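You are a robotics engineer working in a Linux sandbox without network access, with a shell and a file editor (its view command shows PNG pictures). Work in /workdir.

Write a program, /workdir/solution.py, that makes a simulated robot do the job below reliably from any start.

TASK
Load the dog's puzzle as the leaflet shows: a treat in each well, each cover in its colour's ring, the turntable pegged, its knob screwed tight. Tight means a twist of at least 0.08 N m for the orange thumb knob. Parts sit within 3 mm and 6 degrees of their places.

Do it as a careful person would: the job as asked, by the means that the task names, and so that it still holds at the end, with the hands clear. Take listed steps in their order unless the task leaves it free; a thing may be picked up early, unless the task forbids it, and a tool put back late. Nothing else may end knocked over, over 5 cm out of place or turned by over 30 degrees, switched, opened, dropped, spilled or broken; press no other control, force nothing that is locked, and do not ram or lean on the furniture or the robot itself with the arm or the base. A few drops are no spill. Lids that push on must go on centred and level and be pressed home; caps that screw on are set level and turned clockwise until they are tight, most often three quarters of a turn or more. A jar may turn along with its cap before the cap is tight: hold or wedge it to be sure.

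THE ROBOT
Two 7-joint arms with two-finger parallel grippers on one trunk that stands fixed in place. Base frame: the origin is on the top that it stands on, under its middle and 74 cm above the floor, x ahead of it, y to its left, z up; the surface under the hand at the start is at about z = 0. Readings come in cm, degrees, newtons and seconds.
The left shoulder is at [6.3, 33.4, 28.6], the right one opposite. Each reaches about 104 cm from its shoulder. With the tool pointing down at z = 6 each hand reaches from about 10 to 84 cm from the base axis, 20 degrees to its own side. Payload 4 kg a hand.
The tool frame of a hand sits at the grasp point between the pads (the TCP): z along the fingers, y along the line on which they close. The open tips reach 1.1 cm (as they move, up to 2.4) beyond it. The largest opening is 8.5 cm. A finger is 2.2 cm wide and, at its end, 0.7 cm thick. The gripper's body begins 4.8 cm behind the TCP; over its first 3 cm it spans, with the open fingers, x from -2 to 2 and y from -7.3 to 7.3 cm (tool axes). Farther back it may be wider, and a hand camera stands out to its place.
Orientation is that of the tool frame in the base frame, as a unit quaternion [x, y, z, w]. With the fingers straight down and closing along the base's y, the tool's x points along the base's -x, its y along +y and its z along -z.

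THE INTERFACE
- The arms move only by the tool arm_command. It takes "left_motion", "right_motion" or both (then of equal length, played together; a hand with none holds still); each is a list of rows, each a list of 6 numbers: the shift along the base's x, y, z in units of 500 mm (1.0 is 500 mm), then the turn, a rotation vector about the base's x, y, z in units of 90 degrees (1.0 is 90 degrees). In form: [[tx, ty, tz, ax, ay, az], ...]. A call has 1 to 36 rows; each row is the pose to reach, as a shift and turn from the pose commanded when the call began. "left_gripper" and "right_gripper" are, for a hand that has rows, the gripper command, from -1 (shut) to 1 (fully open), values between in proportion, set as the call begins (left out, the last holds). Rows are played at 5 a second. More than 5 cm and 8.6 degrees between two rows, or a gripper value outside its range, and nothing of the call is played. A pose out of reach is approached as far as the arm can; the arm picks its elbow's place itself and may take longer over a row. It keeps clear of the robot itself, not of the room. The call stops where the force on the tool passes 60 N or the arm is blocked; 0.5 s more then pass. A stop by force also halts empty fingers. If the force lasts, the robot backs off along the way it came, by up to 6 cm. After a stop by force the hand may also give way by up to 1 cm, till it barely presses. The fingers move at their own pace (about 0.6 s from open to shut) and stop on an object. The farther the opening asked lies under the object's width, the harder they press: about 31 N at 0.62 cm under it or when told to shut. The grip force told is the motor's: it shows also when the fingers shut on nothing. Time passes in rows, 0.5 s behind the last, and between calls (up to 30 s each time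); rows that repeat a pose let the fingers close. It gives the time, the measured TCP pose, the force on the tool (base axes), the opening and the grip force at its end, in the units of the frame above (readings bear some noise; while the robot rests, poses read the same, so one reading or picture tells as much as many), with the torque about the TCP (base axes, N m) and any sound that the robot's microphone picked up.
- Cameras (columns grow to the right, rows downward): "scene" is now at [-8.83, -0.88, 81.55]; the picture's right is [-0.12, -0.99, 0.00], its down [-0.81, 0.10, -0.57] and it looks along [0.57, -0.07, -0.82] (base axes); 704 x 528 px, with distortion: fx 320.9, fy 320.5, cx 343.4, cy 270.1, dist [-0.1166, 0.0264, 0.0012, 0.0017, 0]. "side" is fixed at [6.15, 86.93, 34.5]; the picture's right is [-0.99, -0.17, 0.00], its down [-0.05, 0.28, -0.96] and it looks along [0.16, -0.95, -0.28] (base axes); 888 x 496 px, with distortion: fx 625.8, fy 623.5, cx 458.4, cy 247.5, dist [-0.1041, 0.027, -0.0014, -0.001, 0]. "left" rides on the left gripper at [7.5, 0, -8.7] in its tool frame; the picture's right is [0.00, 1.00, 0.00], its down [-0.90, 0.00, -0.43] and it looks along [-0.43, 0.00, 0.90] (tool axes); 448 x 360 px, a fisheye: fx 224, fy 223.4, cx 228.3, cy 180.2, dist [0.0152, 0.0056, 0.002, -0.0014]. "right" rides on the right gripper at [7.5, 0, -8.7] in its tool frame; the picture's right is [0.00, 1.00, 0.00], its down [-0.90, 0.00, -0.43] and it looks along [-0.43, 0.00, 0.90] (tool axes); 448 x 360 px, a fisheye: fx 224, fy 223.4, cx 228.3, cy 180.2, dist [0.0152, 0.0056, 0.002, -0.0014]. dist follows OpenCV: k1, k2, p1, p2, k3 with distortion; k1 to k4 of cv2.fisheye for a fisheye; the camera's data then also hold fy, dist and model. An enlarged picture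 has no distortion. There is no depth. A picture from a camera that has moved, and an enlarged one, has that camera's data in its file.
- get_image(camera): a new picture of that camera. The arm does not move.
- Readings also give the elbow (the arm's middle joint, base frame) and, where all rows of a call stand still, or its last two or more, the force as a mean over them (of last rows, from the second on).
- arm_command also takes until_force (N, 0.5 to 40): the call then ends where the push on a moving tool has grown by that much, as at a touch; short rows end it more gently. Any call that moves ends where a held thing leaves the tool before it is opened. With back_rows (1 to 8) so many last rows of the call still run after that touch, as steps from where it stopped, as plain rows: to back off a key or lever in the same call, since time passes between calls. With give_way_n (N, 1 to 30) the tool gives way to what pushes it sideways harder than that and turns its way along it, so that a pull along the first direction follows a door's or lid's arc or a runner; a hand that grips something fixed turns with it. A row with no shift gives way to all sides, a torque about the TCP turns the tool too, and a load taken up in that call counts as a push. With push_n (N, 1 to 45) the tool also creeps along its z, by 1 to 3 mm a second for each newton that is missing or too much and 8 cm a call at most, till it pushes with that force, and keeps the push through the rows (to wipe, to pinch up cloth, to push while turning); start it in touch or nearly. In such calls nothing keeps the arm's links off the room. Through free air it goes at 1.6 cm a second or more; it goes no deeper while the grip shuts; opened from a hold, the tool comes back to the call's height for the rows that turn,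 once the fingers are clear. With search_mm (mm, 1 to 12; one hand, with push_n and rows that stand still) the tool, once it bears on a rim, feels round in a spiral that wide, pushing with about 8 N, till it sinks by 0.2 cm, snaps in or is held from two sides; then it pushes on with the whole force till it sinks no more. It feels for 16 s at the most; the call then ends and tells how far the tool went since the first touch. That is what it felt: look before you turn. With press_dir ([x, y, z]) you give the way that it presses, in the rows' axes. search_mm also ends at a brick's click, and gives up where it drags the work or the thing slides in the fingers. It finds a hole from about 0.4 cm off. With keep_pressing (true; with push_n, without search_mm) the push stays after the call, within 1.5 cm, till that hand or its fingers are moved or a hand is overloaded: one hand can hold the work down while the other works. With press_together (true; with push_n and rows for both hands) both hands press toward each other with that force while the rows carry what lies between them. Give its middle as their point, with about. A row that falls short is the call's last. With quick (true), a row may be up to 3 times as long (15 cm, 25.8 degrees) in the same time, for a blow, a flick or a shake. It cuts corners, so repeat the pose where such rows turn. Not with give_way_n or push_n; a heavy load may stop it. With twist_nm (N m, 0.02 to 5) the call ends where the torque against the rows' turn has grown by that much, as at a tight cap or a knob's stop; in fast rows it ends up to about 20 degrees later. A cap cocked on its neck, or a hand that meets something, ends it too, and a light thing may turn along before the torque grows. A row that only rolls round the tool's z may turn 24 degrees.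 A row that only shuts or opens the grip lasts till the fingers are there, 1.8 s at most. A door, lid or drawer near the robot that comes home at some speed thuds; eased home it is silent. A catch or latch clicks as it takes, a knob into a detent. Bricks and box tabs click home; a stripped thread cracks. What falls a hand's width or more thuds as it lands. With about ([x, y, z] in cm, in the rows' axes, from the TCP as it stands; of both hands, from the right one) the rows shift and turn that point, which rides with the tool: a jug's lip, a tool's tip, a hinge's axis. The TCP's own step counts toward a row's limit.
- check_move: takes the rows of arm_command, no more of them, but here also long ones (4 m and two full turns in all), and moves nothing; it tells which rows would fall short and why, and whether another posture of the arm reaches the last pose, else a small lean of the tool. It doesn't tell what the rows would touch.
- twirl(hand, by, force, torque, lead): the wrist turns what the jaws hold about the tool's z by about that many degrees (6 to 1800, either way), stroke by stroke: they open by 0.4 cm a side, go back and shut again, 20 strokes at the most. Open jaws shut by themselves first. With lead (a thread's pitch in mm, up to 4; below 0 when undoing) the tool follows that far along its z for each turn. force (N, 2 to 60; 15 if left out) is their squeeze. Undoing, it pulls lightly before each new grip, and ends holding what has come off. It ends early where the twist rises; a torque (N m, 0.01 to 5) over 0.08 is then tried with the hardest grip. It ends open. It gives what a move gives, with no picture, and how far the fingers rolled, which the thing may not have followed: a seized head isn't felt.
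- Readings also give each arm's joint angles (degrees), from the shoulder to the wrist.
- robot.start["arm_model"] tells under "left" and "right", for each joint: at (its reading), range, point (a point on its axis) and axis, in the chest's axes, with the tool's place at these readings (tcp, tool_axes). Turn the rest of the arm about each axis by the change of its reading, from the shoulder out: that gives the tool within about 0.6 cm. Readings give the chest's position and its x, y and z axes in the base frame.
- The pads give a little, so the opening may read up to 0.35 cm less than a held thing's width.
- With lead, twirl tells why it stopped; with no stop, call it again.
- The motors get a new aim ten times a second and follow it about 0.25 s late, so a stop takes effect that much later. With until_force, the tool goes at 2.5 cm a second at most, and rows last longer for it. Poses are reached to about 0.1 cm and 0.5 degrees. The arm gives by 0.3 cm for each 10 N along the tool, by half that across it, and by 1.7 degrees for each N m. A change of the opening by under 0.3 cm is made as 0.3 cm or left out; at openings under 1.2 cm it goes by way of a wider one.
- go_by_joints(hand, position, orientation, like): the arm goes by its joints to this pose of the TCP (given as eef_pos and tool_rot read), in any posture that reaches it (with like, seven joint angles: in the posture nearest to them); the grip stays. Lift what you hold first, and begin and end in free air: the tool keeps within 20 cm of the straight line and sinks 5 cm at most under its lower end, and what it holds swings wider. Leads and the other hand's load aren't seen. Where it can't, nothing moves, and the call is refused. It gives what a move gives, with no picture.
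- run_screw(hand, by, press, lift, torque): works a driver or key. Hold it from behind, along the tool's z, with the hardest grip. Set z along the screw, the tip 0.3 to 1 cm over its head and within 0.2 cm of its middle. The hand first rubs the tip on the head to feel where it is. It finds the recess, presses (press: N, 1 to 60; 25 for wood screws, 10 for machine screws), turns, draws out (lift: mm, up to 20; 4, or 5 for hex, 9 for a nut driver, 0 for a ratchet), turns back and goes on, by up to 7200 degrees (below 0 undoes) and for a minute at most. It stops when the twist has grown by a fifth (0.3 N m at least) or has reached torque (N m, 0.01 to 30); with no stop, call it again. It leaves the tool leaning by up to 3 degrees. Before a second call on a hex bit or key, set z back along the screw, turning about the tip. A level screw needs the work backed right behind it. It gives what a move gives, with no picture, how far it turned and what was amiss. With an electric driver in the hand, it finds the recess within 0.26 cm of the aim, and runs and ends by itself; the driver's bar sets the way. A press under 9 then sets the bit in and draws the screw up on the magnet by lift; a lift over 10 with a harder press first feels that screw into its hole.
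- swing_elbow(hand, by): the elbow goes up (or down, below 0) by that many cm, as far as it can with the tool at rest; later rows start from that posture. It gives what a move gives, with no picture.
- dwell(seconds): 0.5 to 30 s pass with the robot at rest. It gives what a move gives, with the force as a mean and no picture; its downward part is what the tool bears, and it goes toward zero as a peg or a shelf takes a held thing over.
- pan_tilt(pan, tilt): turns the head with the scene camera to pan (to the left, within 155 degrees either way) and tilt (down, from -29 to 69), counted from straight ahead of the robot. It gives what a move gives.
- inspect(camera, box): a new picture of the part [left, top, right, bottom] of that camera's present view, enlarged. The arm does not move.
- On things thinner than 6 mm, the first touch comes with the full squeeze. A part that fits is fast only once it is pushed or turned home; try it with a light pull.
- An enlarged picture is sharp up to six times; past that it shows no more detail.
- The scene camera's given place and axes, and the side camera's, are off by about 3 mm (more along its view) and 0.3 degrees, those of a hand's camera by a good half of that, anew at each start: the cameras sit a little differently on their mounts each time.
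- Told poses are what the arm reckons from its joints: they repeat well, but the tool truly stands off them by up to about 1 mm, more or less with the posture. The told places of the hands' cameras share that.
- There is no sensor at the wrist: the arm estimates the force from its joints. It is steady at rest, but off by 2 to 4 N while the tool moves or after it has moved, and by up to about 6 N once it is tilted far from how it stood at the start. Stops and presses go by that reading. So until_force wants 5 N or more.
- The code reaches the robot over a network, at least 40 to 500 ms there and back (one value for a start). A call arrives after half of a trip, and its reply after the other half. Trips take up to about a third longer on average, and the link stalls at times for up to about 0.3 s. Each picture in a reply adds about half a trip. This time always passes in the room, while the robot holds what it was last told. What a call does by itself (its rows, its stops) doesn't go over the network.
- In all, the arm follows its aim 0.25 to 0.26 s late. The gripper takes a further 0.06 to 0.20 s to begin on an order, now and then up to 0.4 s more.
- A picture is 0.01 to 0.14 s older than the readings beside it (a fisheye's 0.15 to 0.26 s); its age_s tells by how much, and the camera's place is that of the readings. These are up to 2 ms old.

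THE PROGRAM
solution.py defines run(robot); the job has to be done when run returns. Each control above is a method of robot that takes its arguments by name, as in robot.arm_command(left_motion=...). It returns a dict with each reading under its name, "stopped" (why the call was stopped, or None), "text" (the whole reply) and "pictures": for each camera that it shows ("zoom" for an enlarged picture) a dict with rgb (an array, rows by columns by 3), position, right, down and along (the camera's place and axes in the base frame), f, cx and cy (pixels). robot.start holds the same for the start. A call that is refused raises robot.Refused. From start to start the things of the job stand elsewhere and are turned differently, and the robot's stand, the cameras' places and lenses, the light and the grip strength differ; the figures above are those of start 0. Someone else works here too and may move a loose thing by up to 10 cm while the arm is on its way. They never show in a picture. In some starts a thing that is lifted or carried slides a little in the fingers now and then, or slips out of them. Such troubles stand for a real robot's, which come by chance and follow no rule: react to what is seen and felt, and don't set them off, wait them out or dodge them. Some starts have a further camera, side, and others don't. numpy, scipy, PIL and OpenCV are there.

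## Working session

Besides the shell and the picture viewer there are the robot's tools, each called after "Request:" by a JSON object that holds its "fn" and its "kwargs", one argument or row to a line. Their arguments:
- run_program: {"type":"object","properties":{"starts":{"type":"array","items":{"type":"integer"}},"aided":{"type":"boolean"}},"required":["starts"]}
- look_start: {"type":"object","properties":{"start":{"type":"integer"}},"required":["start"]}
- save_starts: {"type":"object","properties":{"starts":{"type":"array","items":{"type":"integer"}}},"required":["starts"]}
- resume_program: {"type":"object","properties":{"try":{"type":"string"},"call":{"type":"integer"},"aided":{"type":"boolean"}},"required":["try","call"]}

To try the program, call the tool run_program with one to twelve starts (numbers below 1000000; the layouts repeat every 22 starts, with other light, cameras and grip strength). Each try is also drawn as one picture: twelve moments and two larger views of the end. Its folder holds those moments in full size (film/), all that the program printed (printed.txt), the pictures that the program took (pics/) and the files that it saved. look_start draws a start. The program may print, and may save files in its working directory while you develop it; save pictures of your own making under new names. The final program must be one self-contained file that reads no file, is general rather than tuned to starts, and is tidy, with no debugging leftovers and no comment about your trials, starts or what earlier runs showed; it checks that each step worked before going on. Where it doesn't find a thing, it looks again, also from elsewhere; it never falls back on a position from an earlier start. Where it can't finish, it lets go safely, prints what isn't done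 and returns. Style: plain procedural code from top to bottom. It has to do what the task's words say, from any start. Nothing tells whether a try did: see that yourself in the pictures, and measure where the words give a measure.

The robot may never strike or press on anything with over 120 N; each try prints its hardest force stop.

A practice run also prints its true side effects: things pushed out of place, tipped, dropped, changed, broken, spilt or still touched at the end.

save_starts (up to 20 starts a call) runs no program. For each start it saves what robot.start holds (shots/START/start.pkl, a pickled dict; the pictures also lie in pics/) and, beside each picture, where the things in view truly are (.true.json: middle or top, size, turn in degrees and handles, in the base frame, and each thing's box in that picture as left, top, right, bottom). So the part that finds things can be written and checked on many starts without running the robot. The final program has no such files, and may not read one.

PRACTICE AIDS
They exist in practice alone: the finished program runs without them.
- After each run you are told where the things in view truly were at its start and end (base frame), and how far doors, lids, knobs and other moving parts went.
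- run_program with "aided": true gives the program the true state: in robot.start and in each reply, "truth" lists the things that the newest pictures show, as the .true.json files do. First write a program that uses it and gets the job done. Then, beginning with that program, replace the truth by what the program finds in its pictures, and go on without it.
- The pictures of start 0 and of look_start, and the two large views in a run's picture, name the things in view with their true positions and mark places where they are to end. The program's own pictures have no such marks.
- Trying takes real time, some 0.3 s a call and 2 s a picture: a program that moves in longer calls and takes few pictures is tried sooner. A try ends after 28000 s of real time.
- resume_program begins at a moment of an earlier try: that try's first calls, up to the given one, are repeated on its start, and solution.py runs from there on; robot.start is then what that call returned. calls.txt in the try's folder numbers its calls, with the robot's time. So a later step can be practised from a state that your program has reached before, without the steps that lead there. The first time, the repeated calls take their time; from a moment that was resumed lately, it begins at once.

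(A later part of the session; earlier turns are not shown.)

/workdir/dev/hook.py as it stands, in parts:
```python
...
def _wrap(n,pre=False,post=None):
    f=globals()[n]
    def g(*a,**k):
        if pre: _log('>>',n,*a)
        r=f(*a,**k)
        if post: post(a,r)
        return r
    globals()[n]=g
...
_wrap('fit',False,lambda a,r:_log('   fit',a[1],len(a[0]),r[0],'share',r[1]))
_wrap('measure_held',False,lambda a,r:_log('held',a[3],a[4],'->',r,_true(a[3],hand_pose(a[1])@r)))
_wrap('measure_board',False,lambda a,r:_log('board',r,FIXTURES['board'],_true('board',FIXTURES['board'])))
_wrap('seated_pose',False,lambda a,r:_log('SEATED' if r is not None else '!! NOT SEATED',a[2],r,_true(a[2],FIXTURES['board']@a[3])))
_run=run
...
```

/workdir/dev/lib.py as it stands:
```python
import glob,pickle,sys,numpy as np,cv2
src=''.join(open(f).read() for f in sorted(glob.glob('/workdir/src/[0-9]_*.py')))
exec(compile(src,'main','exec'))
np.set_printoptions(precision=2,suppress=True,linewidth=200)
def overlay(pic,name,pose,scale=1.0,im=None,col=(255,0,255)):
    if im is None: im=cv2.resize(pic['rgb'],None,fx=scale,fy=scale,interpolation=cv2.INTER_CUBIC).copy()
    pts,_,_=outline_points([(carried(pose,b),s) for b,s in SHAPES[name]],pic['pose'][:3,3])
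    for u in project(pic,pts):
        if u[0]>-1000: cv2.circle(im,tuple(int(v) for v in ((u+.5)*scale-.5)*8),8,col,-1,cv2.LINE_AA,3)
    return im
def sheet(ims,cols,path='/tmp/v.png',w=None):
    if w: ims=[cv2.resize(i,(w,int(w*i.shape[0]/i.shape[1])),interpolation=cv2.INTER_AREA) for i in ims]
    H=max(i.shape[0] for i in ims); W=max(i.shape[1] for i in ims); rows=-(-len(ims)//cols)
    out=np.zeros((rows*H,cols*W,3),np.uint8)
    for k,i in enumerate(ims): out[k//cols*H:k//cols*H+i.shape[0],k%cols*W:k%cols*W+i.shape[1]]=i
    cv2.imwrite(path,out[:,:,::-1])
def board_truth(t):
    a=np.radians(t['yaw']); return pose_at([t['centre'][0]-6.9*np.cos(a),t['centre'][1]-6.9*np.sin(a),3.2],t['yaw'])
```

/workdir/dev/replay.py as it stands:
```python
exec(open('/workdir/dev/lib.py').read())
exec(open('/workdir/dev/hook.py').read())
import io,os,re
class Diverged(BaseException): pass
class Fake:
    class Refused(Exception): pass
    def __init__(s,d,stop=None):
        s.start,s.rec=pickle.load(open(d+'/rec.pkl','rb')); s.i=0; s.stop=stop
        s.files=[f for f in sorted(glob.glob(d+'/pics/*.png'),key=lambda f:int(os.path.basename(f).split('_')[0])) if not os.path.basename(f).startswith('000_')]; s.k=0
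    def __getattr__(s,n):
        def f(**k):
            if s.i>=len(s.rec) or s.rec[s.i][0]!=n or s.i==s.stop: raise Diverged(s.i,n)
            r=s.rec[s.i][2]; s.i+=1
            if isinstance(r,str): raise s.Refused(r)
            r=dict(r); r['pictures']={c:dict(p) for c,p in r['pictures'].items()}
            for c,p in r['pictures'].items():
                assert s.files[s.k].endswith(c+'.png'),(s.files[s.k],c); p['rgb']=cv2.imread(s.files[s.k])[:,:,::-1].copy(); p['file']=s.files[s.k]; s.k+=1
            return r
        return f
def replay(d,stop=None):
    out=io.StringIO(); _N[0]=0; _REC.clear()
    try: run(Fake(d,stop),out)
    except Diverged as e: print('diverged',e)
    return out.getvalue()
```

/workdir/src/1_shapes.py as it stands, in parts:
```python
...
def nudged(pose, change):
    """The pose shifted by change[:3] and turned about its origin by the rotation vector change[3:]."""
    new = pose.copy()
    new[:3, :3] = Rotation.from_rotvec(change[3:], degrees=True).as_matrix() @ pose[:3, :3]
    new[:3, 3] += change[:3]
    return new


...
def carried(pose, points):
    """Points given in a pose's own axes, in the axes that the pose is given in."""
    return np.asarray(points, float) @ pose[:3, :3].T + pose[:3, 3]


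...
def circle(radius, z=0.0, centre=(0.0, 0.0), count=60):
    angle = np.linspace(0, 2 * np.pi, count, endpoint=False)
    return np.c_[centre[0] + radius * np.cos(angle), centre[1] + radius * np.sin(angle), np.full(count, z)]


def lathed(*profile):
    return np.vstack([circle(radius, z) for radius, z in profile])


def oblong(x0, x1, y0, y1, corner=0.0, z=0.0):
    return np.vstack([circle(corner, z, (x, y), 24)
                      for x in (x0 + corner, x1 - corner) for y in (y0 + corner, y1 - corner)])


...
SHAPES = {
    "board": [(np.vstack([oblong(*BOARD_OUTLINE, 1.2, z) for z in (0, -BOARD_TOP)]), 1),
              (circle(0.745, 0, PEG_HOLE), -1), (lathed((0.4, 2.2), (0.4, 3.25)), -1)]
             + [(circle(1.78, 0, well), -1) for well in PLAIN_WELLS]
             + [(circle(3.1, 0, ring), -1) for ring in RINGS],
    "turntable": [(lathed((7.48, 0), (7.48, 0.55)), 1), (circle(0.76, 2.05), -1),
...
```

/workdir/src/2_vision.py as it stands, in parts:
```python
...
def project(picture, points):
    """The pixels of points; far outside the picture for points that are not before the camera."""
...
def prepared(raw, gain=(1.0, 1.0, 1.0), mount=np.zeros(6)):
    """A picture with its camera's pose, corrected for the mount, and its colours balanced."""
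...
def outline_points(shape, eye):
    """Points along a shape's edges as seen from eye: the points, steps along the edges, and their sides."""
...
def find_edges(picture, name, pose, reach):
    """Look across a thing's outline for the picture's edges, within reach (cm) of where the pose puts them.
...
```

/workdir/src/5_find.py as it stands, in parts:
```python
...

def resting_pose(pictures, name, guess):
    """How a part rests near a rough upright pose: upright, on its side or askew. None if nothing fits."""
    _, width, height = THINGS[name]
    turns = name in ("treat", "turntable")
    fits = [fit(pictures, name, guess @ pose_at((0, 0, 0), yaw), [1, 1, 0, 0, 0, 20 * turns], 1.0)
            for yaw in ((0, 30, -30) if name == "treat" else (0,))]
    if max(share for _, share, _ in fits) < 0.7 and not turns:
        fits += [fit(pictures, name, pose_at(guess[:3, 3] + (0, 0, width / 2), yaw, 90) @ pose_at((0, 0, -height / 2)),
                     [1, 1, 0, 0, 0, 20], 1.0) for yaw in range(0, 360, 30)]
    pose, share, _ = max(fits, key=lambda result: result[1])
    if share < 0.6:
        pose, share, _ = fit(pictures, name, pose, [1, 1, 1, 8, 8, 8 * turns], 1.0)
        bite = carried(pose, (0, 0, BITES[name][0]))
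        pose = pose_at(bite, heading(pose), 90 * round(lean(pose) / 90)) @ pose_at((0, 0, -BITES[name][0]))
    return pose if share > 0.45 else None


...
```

```bash
cd /workdir && cat > dev/shapefit.py <<'E'
exec(open('/workdir/dev/replay.py').read())
from scipy.spatial import cKDTree
from scipy.sparse import lil_matrix
S=[]
def grab(kind):
    def post(a,r): S.append((kind,a,r))
    return post
_f=fit; last=[None]
def fit(*a):
    r=_f(*a); last[0]=(a,r); return r
for fn in('resting_pose','measure_held','seated_pose','aim'):
    _wrap(fn,False,lambda a,r,fn=fn:S.append((fn,last[0][0][1],last[0][0][0][-1],r if fn=='resting_pose' else last[0][1][0])))
for d in sys.argv[1:]: replay(d)
S=[(fn,n,{k:v for k,v in p.items() if k not in('smooth','hsv')},q) for fn,n,p,q in S if n!='board' and q is not None]
pickle.dump(S,open('/tmp/samples.pkl','wb')); print(len(S))
E
time python3 dev/shapefit.py runs/010_start0 runs/010_start3 runs/010_start18
cat > dev/shapefit2.py <<'E'
exec(open('/workdir/dev/lib.py').read())
from scipy.spatial import cKDTree
from scipy.sparse import lil_matrix
S=pickle.load(open('/tmp/samples.pkl','rb'))
M={'turntable':(lambda p:[(lathed((p[0],0),(p[0],p[1])),1),(circle(p[2],p[3]),-1),(circle(p[4],p[1],(p[5],p[6])),-1),(circle(p[7],p[1],(p[8],0)),-1),(circle(p[9],p[1],(p[10],p[11])),-1),(circle(p[9],p[1],(p[12],p[13])),-1)],[7.48,.65,.76,2.05,.75,0,-4.5,1.65,4.5,.68,-4.5,-.6,2.25,3.35]),
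 'peg':(lambda p:[(lathed((p[0]-.1,0),(p[0],p[1]),(p[0],2.4)),1),(lathed((p[2],p[3]),(p[2],p[4]),(p[2]-p[5],p[6]),(p[7],5.2)),1)],[.6,.15,1.1,2.4,4.85,.1,5.1,.75]),
 'knob':(lambda p:[(lathed((p[0],0),(p[1],p[2])),1)],[1.57,1.57,1.8]),
 'cover':(lambda p:[(lathed((p[0],0),(p[1],.3),(p[1],p[2]),(p[3],3.35),(p[4],3.6),(p[5],3.7)),1)],[2.3,2.35,1.8,2.1,2.0,1.75]),
 'treat':(lambda p:[(np.vstack([oblong(-h,h,-h,h,c,z) for h,c,z in((p[0]-p[1],p[2]/2,0),(p[0],p[2],p[3]),(p[0],p[2],1.7-p[3]),(p[0]-p[1],p[2]/2,1.7))]),1)],[.85,.15,.25,.25])}
for kind,(mk,p0) in M.items():
    L=[]
    for fn,n,p,q in S:
        if kind in n and (fn!='seated_pose' or kind=='turntable') and not(kind=='treat' and fn!='resting_pose'):
            pic=prepared(p); pic['pose']=p['pose']; q=q.copy()
            if fn=='resting_pose' and kind!='treat': q[2,3]=0
            L.append([fn,n,pic,q])
    L=L[:24]; p=np.array(p0,float); X=np.zeros((len(L),3))
    pose=lambda i,x:nudged(L[i][3],[x[0],x[1],0,*(L[i][3][:3,2]*x[2]*10)])
    for reach in(.18,.1):
        E=[]
        for i,(fn,n,pic,q) in enumerate(L):
            SHAPES[n]=mk(p); E.append(find_edges(pic,n,pose(i,X[i]),reach))
        def res(v,split=False):
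            sh=mk(v[:len(p)]); out=[]
            for i,(fn,n,pic,q) in enumerate(L):
                T=pose(i,v[len(p)+3*i:][:3]); pts,st,sd=outline_points([(carried(T,b),s) for b,s in sh],pic['pose'][:3,3])
                u=project(pic,pts); nr=(project(pic,pts+.1*st)-u)@[[0,1],[-1,0]]*sd[:,None]; nr/=np.linalg.norm(nr,axis=1,keepdims=True)+1e-9
                k=cKDTree(u).query(E[i][1])[1]; out.append(((E[i][1]-u[k])*nr[k]).sum(1)/E[i][3])
            return out if split else np.r_[np.concatenate(out),(v[:len(p)]-p0)*10,v[len(p):]]
        v=np.r_[p,X.ravel()]; n=len(res(v)); J=lil_matrix((n,len(v))); J[:,:len(p)]=1; k=0
        for i,e in enumerate(E): J[k:k+len(e[1]),len(p)+3*i:len(p)+3*i+3]=1; k+=len(e[1])
        for j in range(len(v)): J[k+j,j]=1
        v=least_squares(lambda w:res(w-10),v+10,loss='cauchy',jac_sparsity=J,diff_step=3e-4,max_nfev=12).x-10; p=v[:len(p)]; X=v[len(p):].reshape(-1,3)
    print(kind,len(L),np.round(p,3).tolist(),'med',np.median(abs(np.concatenate(res(v,True)))).round(2))
    for n in SHAPES:
        if kind in n: SHAPES[n]=mk(p)
    if kind in('turntable','knob'): sheet([overlay(pic,n,pose(i,X[i]),448/pic['rgb'].shape[1]) for i,(fn,n,pic,q) in list(enumerate(L))[:9]],3,'/tmp/%s.png'%kind)
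E
time python3 dev/shapefit2.py
```

```text
Done: the puzzle is loaded.
sim 679.3 real 9 calls 405
Done: the puzzle is loaded.
sim 705.1 real 10 calls 438
Done: the puzzle is loaded.
sim 686.7 real 10 calls 421
128
turntable 15 [7.514, 0.635, 0.758, 2.042, 0.71, 0.011, -4.518, 1.597, 4.503, 0.681, -4.505, -0.578, 2.273, 3.364] med 0.49
peg 9 [0.593, 0.186, 1.094, 2.382, 4.82, 0.121, 5.047, 0.741] med 0.33
knob 9 [1.636, 1.618, 1.578] med 0.95
cover 24 [2.316, 2.354, 1.816, 2.119, 1.969, 1.751] med 0.48
treat 24 [0.851, 0.14, 0.312, 0.238] med 0.18
real	0m30.001s
user	0m29.757s
sys	0m1.923s

real	0m17.642s
user	0m17.727s
sys	0m0.124s
```

View /tmp/turntable.png

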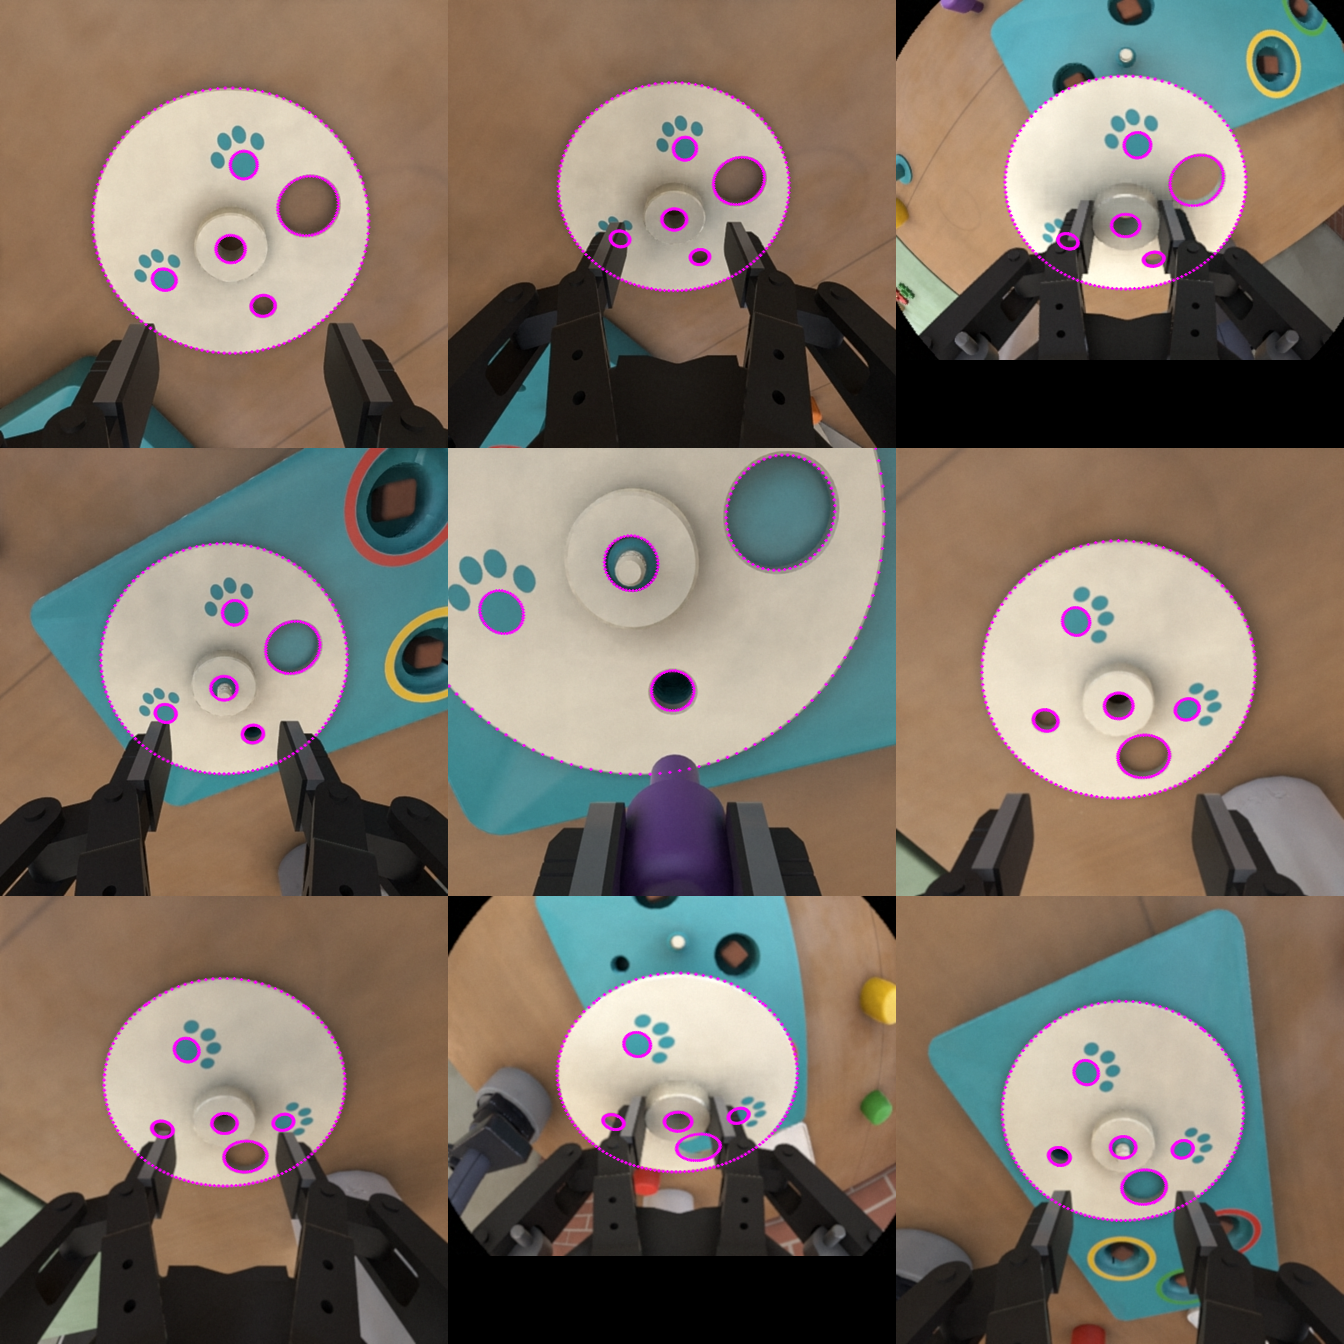

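View /tmp/knob.png

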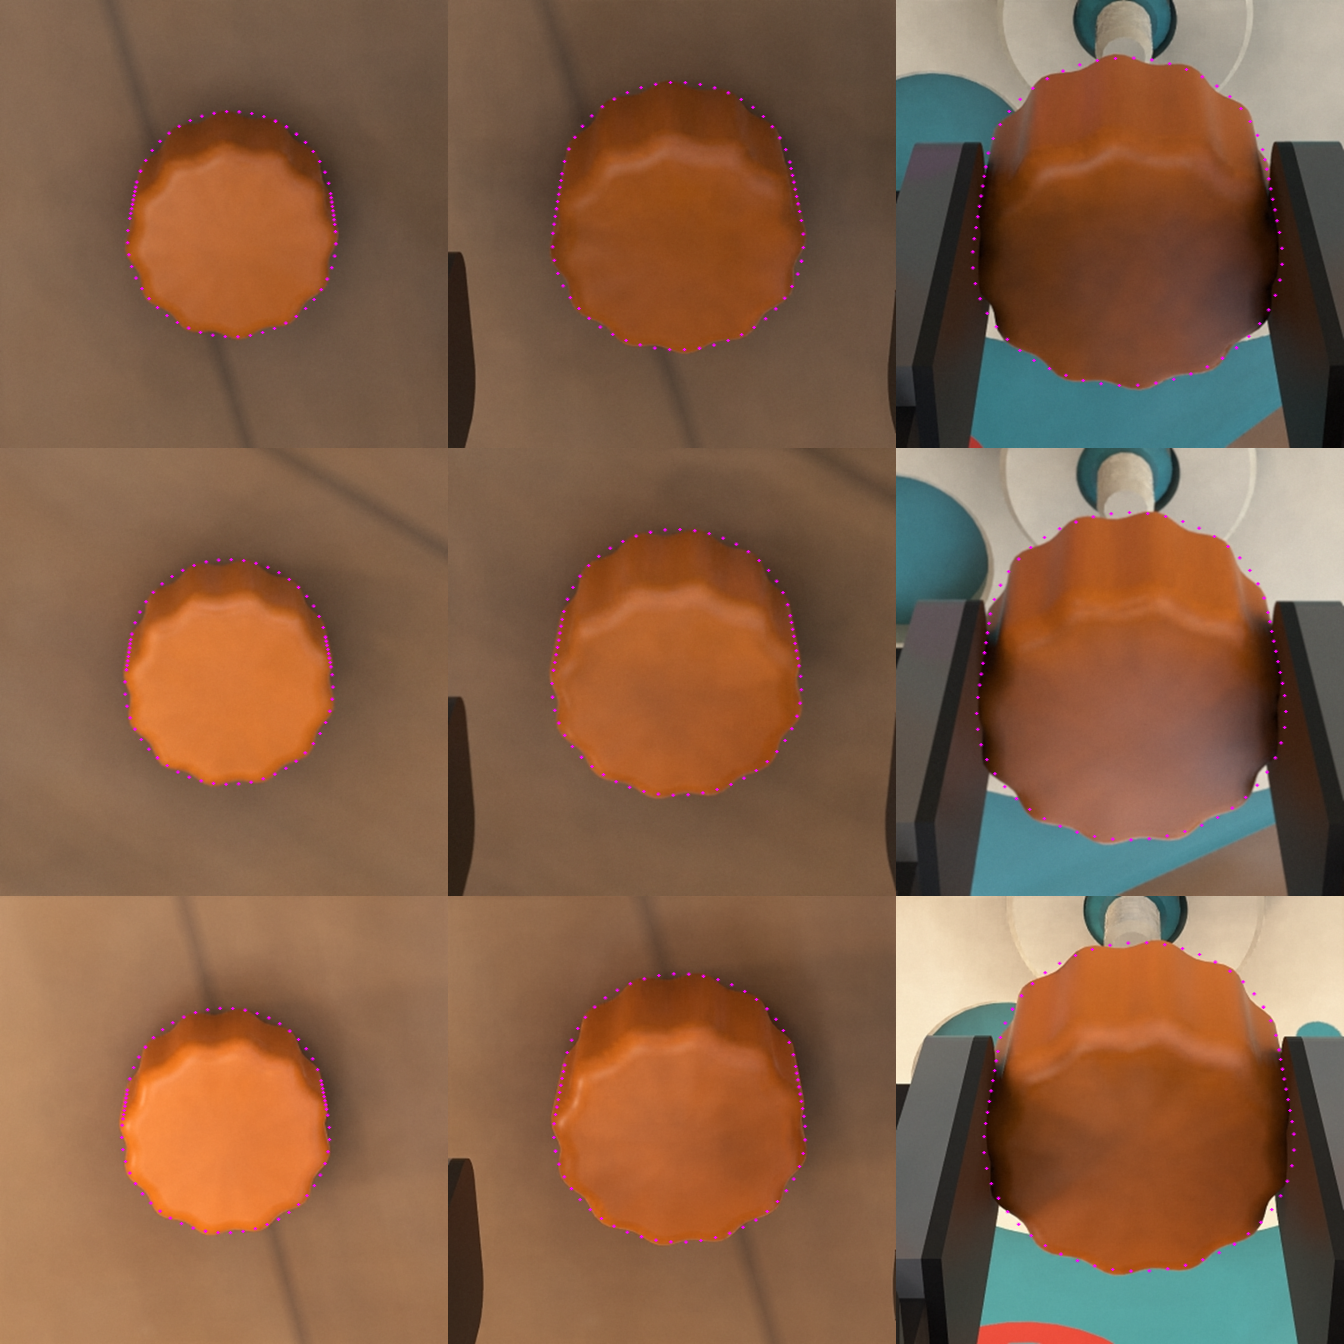

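```bash
cd /workdir && wc -l src/* dev/* && cat src/1_shapes.py
```

```text
  119 src/1_shapes.py
  197 src/2_vision.py
  234 src/3_plan.py
   80 src/4_move.py
  229 src/5_find.py
  221 src/6_job.py
    2 dev/build.sh
   29 dev/col.py
   51 dev/explib.py
   77 dev/geo.py
   66 dev/hook.py
   18 dev/lib.py
   24 dev/replay.py
   15 dev/shapefit.py
   37 dev/shapefit2.py
 1399 total
"""Load the dog's puzzle: treats into the wells, then the turntable, its peg, its knob and the covers.

Lengths are in cm and angles in degrees. A pose is a 4 x 4 matrix. A thing's origin is the middle of
its foot (the board's is the foot of its post, on the top face). A hand's pose has its origin at the
TCP, x toward the hand's camera and z back along the wrist, so a hand that points down is upright.
"""
import cv2
import numpy as np
from scipy.optimize import least_squares, linear_sum_assignment
from scipy.spatial.transform import Rotation


# ---------------------------------------------------------------- poses and shapes

def pose_at(place, yaw=0.0, tilt=0.0):
    """The pose at a place, tilted about its own y and turned about the vertical."""
    pose = np.eye(4)
    pose[:3, :3] = Rotation.from_euler("ZY", [yaw, tilt], degrees=True).as_matrix()
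    pose[:3, 3] = place
    return pose


def nudged(pose, change):
    """The pose shifted by change[:3] and turned about its origin by the rotation vector change[3:]."""
    new = pose.copy()
    new[:3, :3] = Rotation.from_rotvec(change[3:], degrees=True).as_matrix() @ pose[:3, :3]
    new[:3, 3] += change[:3]
    return new


def raised(pose, height):
    new = pose.copy()
    new[..., 2, 3] += height
    return new


def carried(pose, points):
    """Points given in a pose's own axes, in the axes that the pose is given in."""
    return np.asarray(points, float) @ pose[:3, :3].T + pose[:3, 3]


def heading(pose):
    return np.degrees(np.arctan2(-pose[0, 1], pose[1, 1]))


def lean(pose):
    return np.degrees(np.arccos(np.clip(pose[2, 2], -1, 1)))


def wrapped(angle, period=360.0):
    return (angle + period / 2) % period - period / 2


def circle(radius, z=0.0, centre=(0.0, 0.0), count=60):
    angle = np.linspace(0, 2 * np.pi, count, endpoint=False)
    return np.c_[centre[0] + radius * np.cos(angle), centre[1] + radius * np.sin(angle), np.full(count, z)]


def lathed(*profile):
    return np.vstack([circle(radius, z) for radius, z in profile])


def oblong(x0, x1, y0, y1, corner=0.0, z=0.0):
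    return np.vstack([circle(corner, z, (x, y), 24)
                      for x in (x0 + corner, x1 - corner) for y in (y0 + corner, y1 - corner)])


BOARD_TOP = 3.2
BOARD_OUTLINE = (-8.9, 22.7, -8.8, 8.8)
PLAIN_WELLS = [(-4.5, 0.0), (2.25, 3.9)]
RINGS = [(12.3, 4.6), (12.3, -4.6), (18.5, 0.0)]
PEG_HOLE = (0.0, -4.5)
COVERS = ["green cover", "yellow cover", "red cover"]

# A shape is a list of convex bodies, each with +1 where it has the thing's colour and -1 for a hole in that.
COVER_SHAPE = [(lathed((2.3, 0), (2.35, 0.1), (2.35, 1.8), (2.1, 3.35), (2.0, 3.6), (1.75, 3.7)), 1)]
SHAPES = {
    "board": [(np.vstack([oblong(*BOARD_OUTLINE, 1.2, z) for z in (0, -BOARD_TOP)]), 1),
              (circle(0.745, 0, PEG_HOLE), -1), (lathed((0.4, 2.2), (0.4, 3.25)), -1)]
             + [(circle(1.78, 0, well), -1) for well in PLAIN_WELLS]
             + [(circle(3.1, 0, ring), -1) for ring in RINGS],
    "turntable": [(lathed((7.48, 0), (7.48, 0.55)), 1), (circle(0.76, 2.05), -1),
                  (circle(0.75, 0.55, PEG_HOLE), -1), (circle(1.65, 0.55, (4.5, 0)), -1),
                  (circle(0.68, 0.55, (-4.5, -0.6)), -1), (circle(0.68, 0.55, (2.25, 3.35)), -1)],
    "peg": [(lathed((0.5, 0), (0.6, 0.15), (0.6, 2.4)), 1),
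            (lathed((1.1, 2.4), (1.1, 4.85), (1.0, 5.1), (0.75, 5.2)), 1)],
    "knob": [(lathed((1.57, 0), (1.57, 1.8)), 1)],
    "treat": [(np.vstack([oblong(-half, half, -half, half, half - 0.6, z)
                          for half, z in ((0.7, 0.02), (0.85, 0.25), (0.85, 1.45), (0.7, 1.68))]), 1)],
    "leaflet": [(np.array([[0, -21, 0], [0, 21, 0], [14.7, 21, 26.5], [14.7, -21, 26.5]]), 1)],
    **dict.fromkeys(COVERS, COVER_SHAPE),
}
ROUGHNESS = {"knob": 0.025, "treat": 0.02, "leaflet": 0.08}

# Hue from, hue to, saturation from, saturation to, least brightness; after balancing on the table's wood.
COLOURS = {
    "wood": (21.5, 33, 0.27, 0.56, 0.12), "brown": (8, 20.5, 0.34, 1, 0.08), "red": (-20, 10, 0.38, 1, 0.12),
    "orange": (14, 34, 0.57, 1, 0.2), "yellow": (37, 70, 0.33, 1, 0.2), "green": (80, 150, 0.22, 1, 0.12),
    "teal": (160, 215, 0.24, 1, 0.22), "purple": (245, 325, 0.18, 1, 0.1), "pale": (-180, 360, 0, 0.26, 0.42),
}
WOOD = np.array([1.0, 0.762, 0.58])

# Colour, width and height of each thing.
THINGS = {
    "board": ("teal", 17.6, 0.0), "leaflet": ("pale", 42.0, 26.5), "stand": ("teal", 4.8, 3.0),
    "turntable": ("pale", 15.0, 2.05), "peg": ("purple", 2.2, 5.2), "knob": ("orange", 3.2, 1.8),
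    "treat": ("brown", 1.7, 1.7), **{cover: (cover.split()[0], 4.7, 3.7) for cover in COVERS},
}

# How far up its axis a part is gripped, and how wide it is there.
BITES = {"treat": (1.55, 1.7), "turntable": (1.55, 3.8), "peg": (3.8, 2.2), "knob": (1.5, 3.2),
         **dict.fromkeys(COVERS, (1.8, 4.7))}

READINGS = {}   # the robot's latest readings
GAINS = {}      # camera: colour gains
MOUNTS = {}     # hand: how far its camera sits off its told place
FIXTURES = {}   # the poses of the board, the leaflet and the corner of the walls; the table's size
LOOSE = {}      # name: poses of the things that lie about
PLACED = []     # (name, pose on the board) of the parts that are in place
```

```bash
cd /workdir && cat src/2_vision.py
```

```text
# ---------------------------------------------------------------- pictures

def project(picture, points):
    """The pixels of points; far outside the picture for points that are not before the camera."""
    camera = picture["pose"]
    x, y, z = np.moveaxis((points - camera[:3, 3]) @ camera[:3, :3], -1, 0)
    k = picture.get("dist")
    if picture.get("model") == "fisheye":
        radius = np.hypot(x, y) + 1e-9
        angle = np.arctan2(radius, z)
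        scale = angle * np.polyval([k[3], k[2], k[1], k[0], 1], angle ** 2) / radius
        u, v, hidden = x * scale, y * scale, angle > 1.08
    else:
        u, v = x / np.maximum(z, 0.1), y / np.maximum(z, 0.1)
        square = u * u + v * v
        hidden = square > 3
        if k is not None:
            scale = np.polyval([k[4], k[1], k[0], 1], square)
            u, v = (u * scale + 2 * k[2] * u * v + k[3] * (square + 2 * u * u),
                    v * scale + 2 * k[3] * u * v + k[2] * (square + 2 * v * v))
    pixels = np.stack([picture["cx"] + picture["f"] * u,
                       picture["cy"] + picture.get("fy", picture["f"]) * v], -1)
    return np.where(hidden[..., None], -1e4, pixels)


def sampled(image, pixels, outside=0.0):
    return cv2.remap(image, pixels.astype(np.float32), None, cv2.INTER_LINEAR, borderValue=outside)


def prepared(raw, gain=(1.0, 1.0, 1.0), mount=np.zeros(6)):
    """A picture with its camera's pose, corrected for the mount, and its colours balanced."""
    told = np.eye(4)
    told[:3] = np.c_[raw["right"], raw["down"], raw["along"], raw["position"]]
    smooth = cv2.GaussianBlur((raw["rgb"] * np.array(gain) / 255).astype(np.float32), (0, 0), 0.8)
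    return {**raw, "pose": told @ nudged(np.eye(4), mount), "smooth": smooth,
            "hsv": cv2.cvtColor(smooth, cv2.COLOR_RGB2HSV)}


def mask(picture, colour):
    low, high, least, most, bright = COLOURS[colour]
    hue, saturation, value = np.moveaxis(picture["hsv"], -1, 0)
    return (((hue - low) % 360 <= high - low) & (saturation >= least) & (saturation <= most)
            & (value >= bright)).astype(np.float32)


def grid(centre, half, step, z):
    """A level square of points; columns run along x and rows along y."""
    ticks = np.arange(-half, half + step / 2, step)
    x, y = np.meshgrid(centre[0] + ticks, centre[1] + ticks)
    return np.dstack([x, y, np.full_like(x, z)])


def colour_map(view, colour, points):
    """Which points of a grid have a colour (NaN where unseen). A view is a list of pictures from one place."""
    result = np.full(points.shape[:2], np.nan, np.float32)
    for picture in view:
        part = sampled(mask(picture, colour), project(picture, points), np.nan)
        result = np.where(np.isnan(part), result, part)
    return result


def colour_gain(raw):
    """The gains that take a camera's colour cast off the wooden table."""
    picture = prepared(raw)
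    pixels = project(picture, grid((30, 0), 30, 0.5, 0))
    hue, saturation, value = np.moveaxis(sampled(picture["hsv"], pixels), -1, 0)
    wooden = (hue > 16) & (hue < 38) & (saturation > 0.22) & (saturation < 0.64) & (value > 0.15)
    if wooden.sum() < 200:
        return np.ones(3)
    wood = sampled(picture["smooth"], pixels)[wooden]
    return WOOD / np.median(wood / wood[:, :1], axis=0)


def disc(width, step):
    size = int(width / step) // 2 * 2 + 1
    return cv2.getStructuringElement(cv2.MORPH_ELLIPSE, (size, size))


def patches(view, colour, points, thinnest):
    """The patches of a colour on a grid, as (middle, area, grid points)."""
    step = points[0, 1, 0] - points[0, 0, 0]
    found = (colour_map(view, colour, points) > 0.5).astype(np.uint8)
    count, labels = cv2.connectedComponents(cv2.morphologyEx(found, cv2.MORPH_OPEN, disc(thinnest, step)))
    groups = [points[labels == label] for label in range(1, count)]
    return [(group.mean(0), len(group) * step ** 2, group) for group in groups]


def match(view, layers, points, yaws):
    """The level pose at which a pattern agrees best with a view, and how well (1 at the most).

    Each layer names colours, and lists convex outlines with the weight that these colours have there.
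    """
    step = points[0, 1, 0] - points[0, 0, 0]
    half = int(max(np.hypot(*outline[:, :2].T).max() for _, areas in layers for outline, _ in areas) / step) + 1
    maps = [np.pad(np.nan_to_num(sum(colour_map(view, colour, points) for colour in colours)), half)
            for colours, _ in layers]
    best = (-np.inf, None)
    for yaw in yaws:
        score, full = 0.0, 0.0
        for found, (_, areas) in zip(maps, layers):
            pattern = np.zeros((2 * half + 1, 2 * half + 1), np.float32)
            for outline, weight in areas:
                corners = (carried(pose_at((0, 0, 0), yaw), outline)[:, :2] / step + half) * 16
                cv2.fillConvexPoly(pattern, cv2.convexHull(corners.astype(np.int32)), weight, shift=4)
            score = score + cv2.matchTemplate(found, pattern, cv2.TM_CCORR)
            full += pattern.clip(0).sum()
        if score.max() / full > best[0]:
            best = (score.max() / full, pose_at(points.reshape(-1, 3)[score.argmax()], yaw))
    return best


def outline_points(shape, eye):
    """Points along a shape's edges as seen from eye: the points, steps along the edges, and their sides."""
    flats = [((body - eye)[:, :2] / np.maximum(eye[2] - body[:, 2:], 0.5)).astype(np.float32) for body, _ in shape]
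    hulls = [cv2.convexHull(flat, returnPoints=False)[:, 0] for flat in flats]
    points, steps, sides = [], [], []
    for index, ((body, side), hull) in enumerate(zip(shape, hulls)):
        loop = body[np.r_[hull, hull[0]]]
        run = np.r_[0, np.cumsum(np.linalg.norm(np.diff(loop, axis=0), axis=1))]
        marks = np.linspace(0, run[-1], int(40 + 2 * run[-1]), endpoint=False)
        here, ahead, behind = (np.stack([np.interp(marks + shift, run, loop[:, axis], period=run[-1])
                                         for axis in range(3)], 1) for shift in (0, 0.05, -0.05))
        free = np.ones(len(here), bool)
        for other, (_, other_side) in enumerate(shape):
            if other != index and side > 0 and other_side > 0:
                flat = (here - eye)[:, :2] / np.maximum(eye[2] - here[:, 2:], 0.5)
                free &= [cv2.pointPolygonTest(flats[other][hulls[other]], tuple(point), False) < 0 for point in flat]
        points.append(here[free])
        steps.append((ahead - behind)[free])
        sides.append(np.full(free.sum(), side))
    return np.vstack(points), np.vstack(steps), np.concatenate(sides)


def find_edges(picture, name, pose, reach):
    """Look across a thing's outline for the picture's edges, within reach (cm) of where the pose puts them.

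    With a long reach only edges of its colour count. Gives the outline's points in the thing's own axes,
    the edges' pixels, their normals, their uncertainty in pixels, and the number of points in view.
    """
    eye = picture["pose"][:3, 3]
    points, steps, sides = outline_points([(carried(pose, body), side) for body, side in SHAPES[name]], eye)
    pixels = project(picture, points)
    normals = (project(picture, points + 0.1 * steps) - pixels) @ [[0, 1], [-1, 0]] * sides[:, None]
    length = np.linalg.norm(normals, axis=1)
    inside = ((pixels > 4) & (pixels < np.array(picture["rgb"].shape[1::-1]) - 5)).all(1) & (length > 0)
    points, pixels, normals = points[inside], pixels[inside], normals[inside] / length[inside, None]
    if not len(points):
        return points, pixels, normals, np.zeros(0), 0
    scale = picture["f"] / np.linalg.norm(points - eye, axis=1)
    span = int(max(2 * reach * np.median(scale), 5))
    lines = pixels[:, None] + normals[:, None] * np.arange(-span - 4, span + 5)[:, None] / 2
    colours = sampled(picture["smooth"], lines, (np.nan,) * 3)
    strength = np.nan_to_num(np.linalg.norm(colours[:, 6:-2] - colours[:, 2:-6], axis=2))
    if reach > 0.2:
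        own = sampled(mask(picture, THINGS[name][0]), lines)
        nearness = 1 - 0.5 * np.linspace(-1, 1, 2 * span + 1) ** 2
        strength = np.sqrt(strength) * own[:, :-8] * (1 - own[:, 8:]) * nearness
    peak = strength.argmax(1).clip(1, 2 * span - 1)
    before, at, after = (strength[np.arange(len(peak)), peak + shift] for shift in (-1, 0, 1))
    offset = (peak - span + (after - before) / (2 * (2 * at - before - after) + 1e-9)) / 2
    good = (at >= before) & (at >= after) & (at > 0.03)
    return (carried(np.linalg.inv(pose), points[good]), (pixels + normals * offset[:, None])[good], normals[good],
            (0.3 + ROUGHNESS.get(name, 0.012) * scale)[good], len(points))


def fit(pictures, name, pose, spread, reach, mount_spread=np.zeros(6)):
    """Move a thing's pose till its outline lies on the pictures' edges, which lie within reach (cm).

    The spreads tell how far the shift and turn of the thing, and of the camera on its mount, may be
    off (0 holds one fixed). Gives the pose, the share of the outline that found an edge, and the mount.
    """
    spread = np.r_[spread, mount_spread]
    free = spread > 0
    change = np.zeros(12)

    def remounted():
        mount = nudged(np.eye(4), change[6:])
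        return [{**picture, "pose": picture["pose"] @ mount} for picture in pictures]

    def misses():
        moved = nudged(pose, change[:6])
        return np.concatenate([((project(picture, carried(moved, points)) - pixels) * normals).sum(1) / noise
                               for picture, (points, pixels, normals, noise, _) in zip(remounted(), edges)])

    def residuals(scaled):
        change[free] = scaled * spread[free]
        miss = misses()
        return np.r_[np.sign(miss) * slack * np.sqrt(np.log1p((miss / slack) ** 2)), 3 * scaled]

    for reach in (reach, reach / 2, min(reach / 2, 0.25), 0.12, 0.06):
        edges = [find_edges(picture, name, nudged(pose, change[:6]), reach) for picture in remounted()]
        slack = 1 + 12 * reach
        change[free] = least_squares(residuals, change[free] / spread[free], max_nfev=15).x * spread[free]
    share = (np.abs(misses()) < 2.5).sum() / max(sum(edge[4] for edge in edges), 50)
    return nudged(pose, change[:6]), share, change[6:]
```

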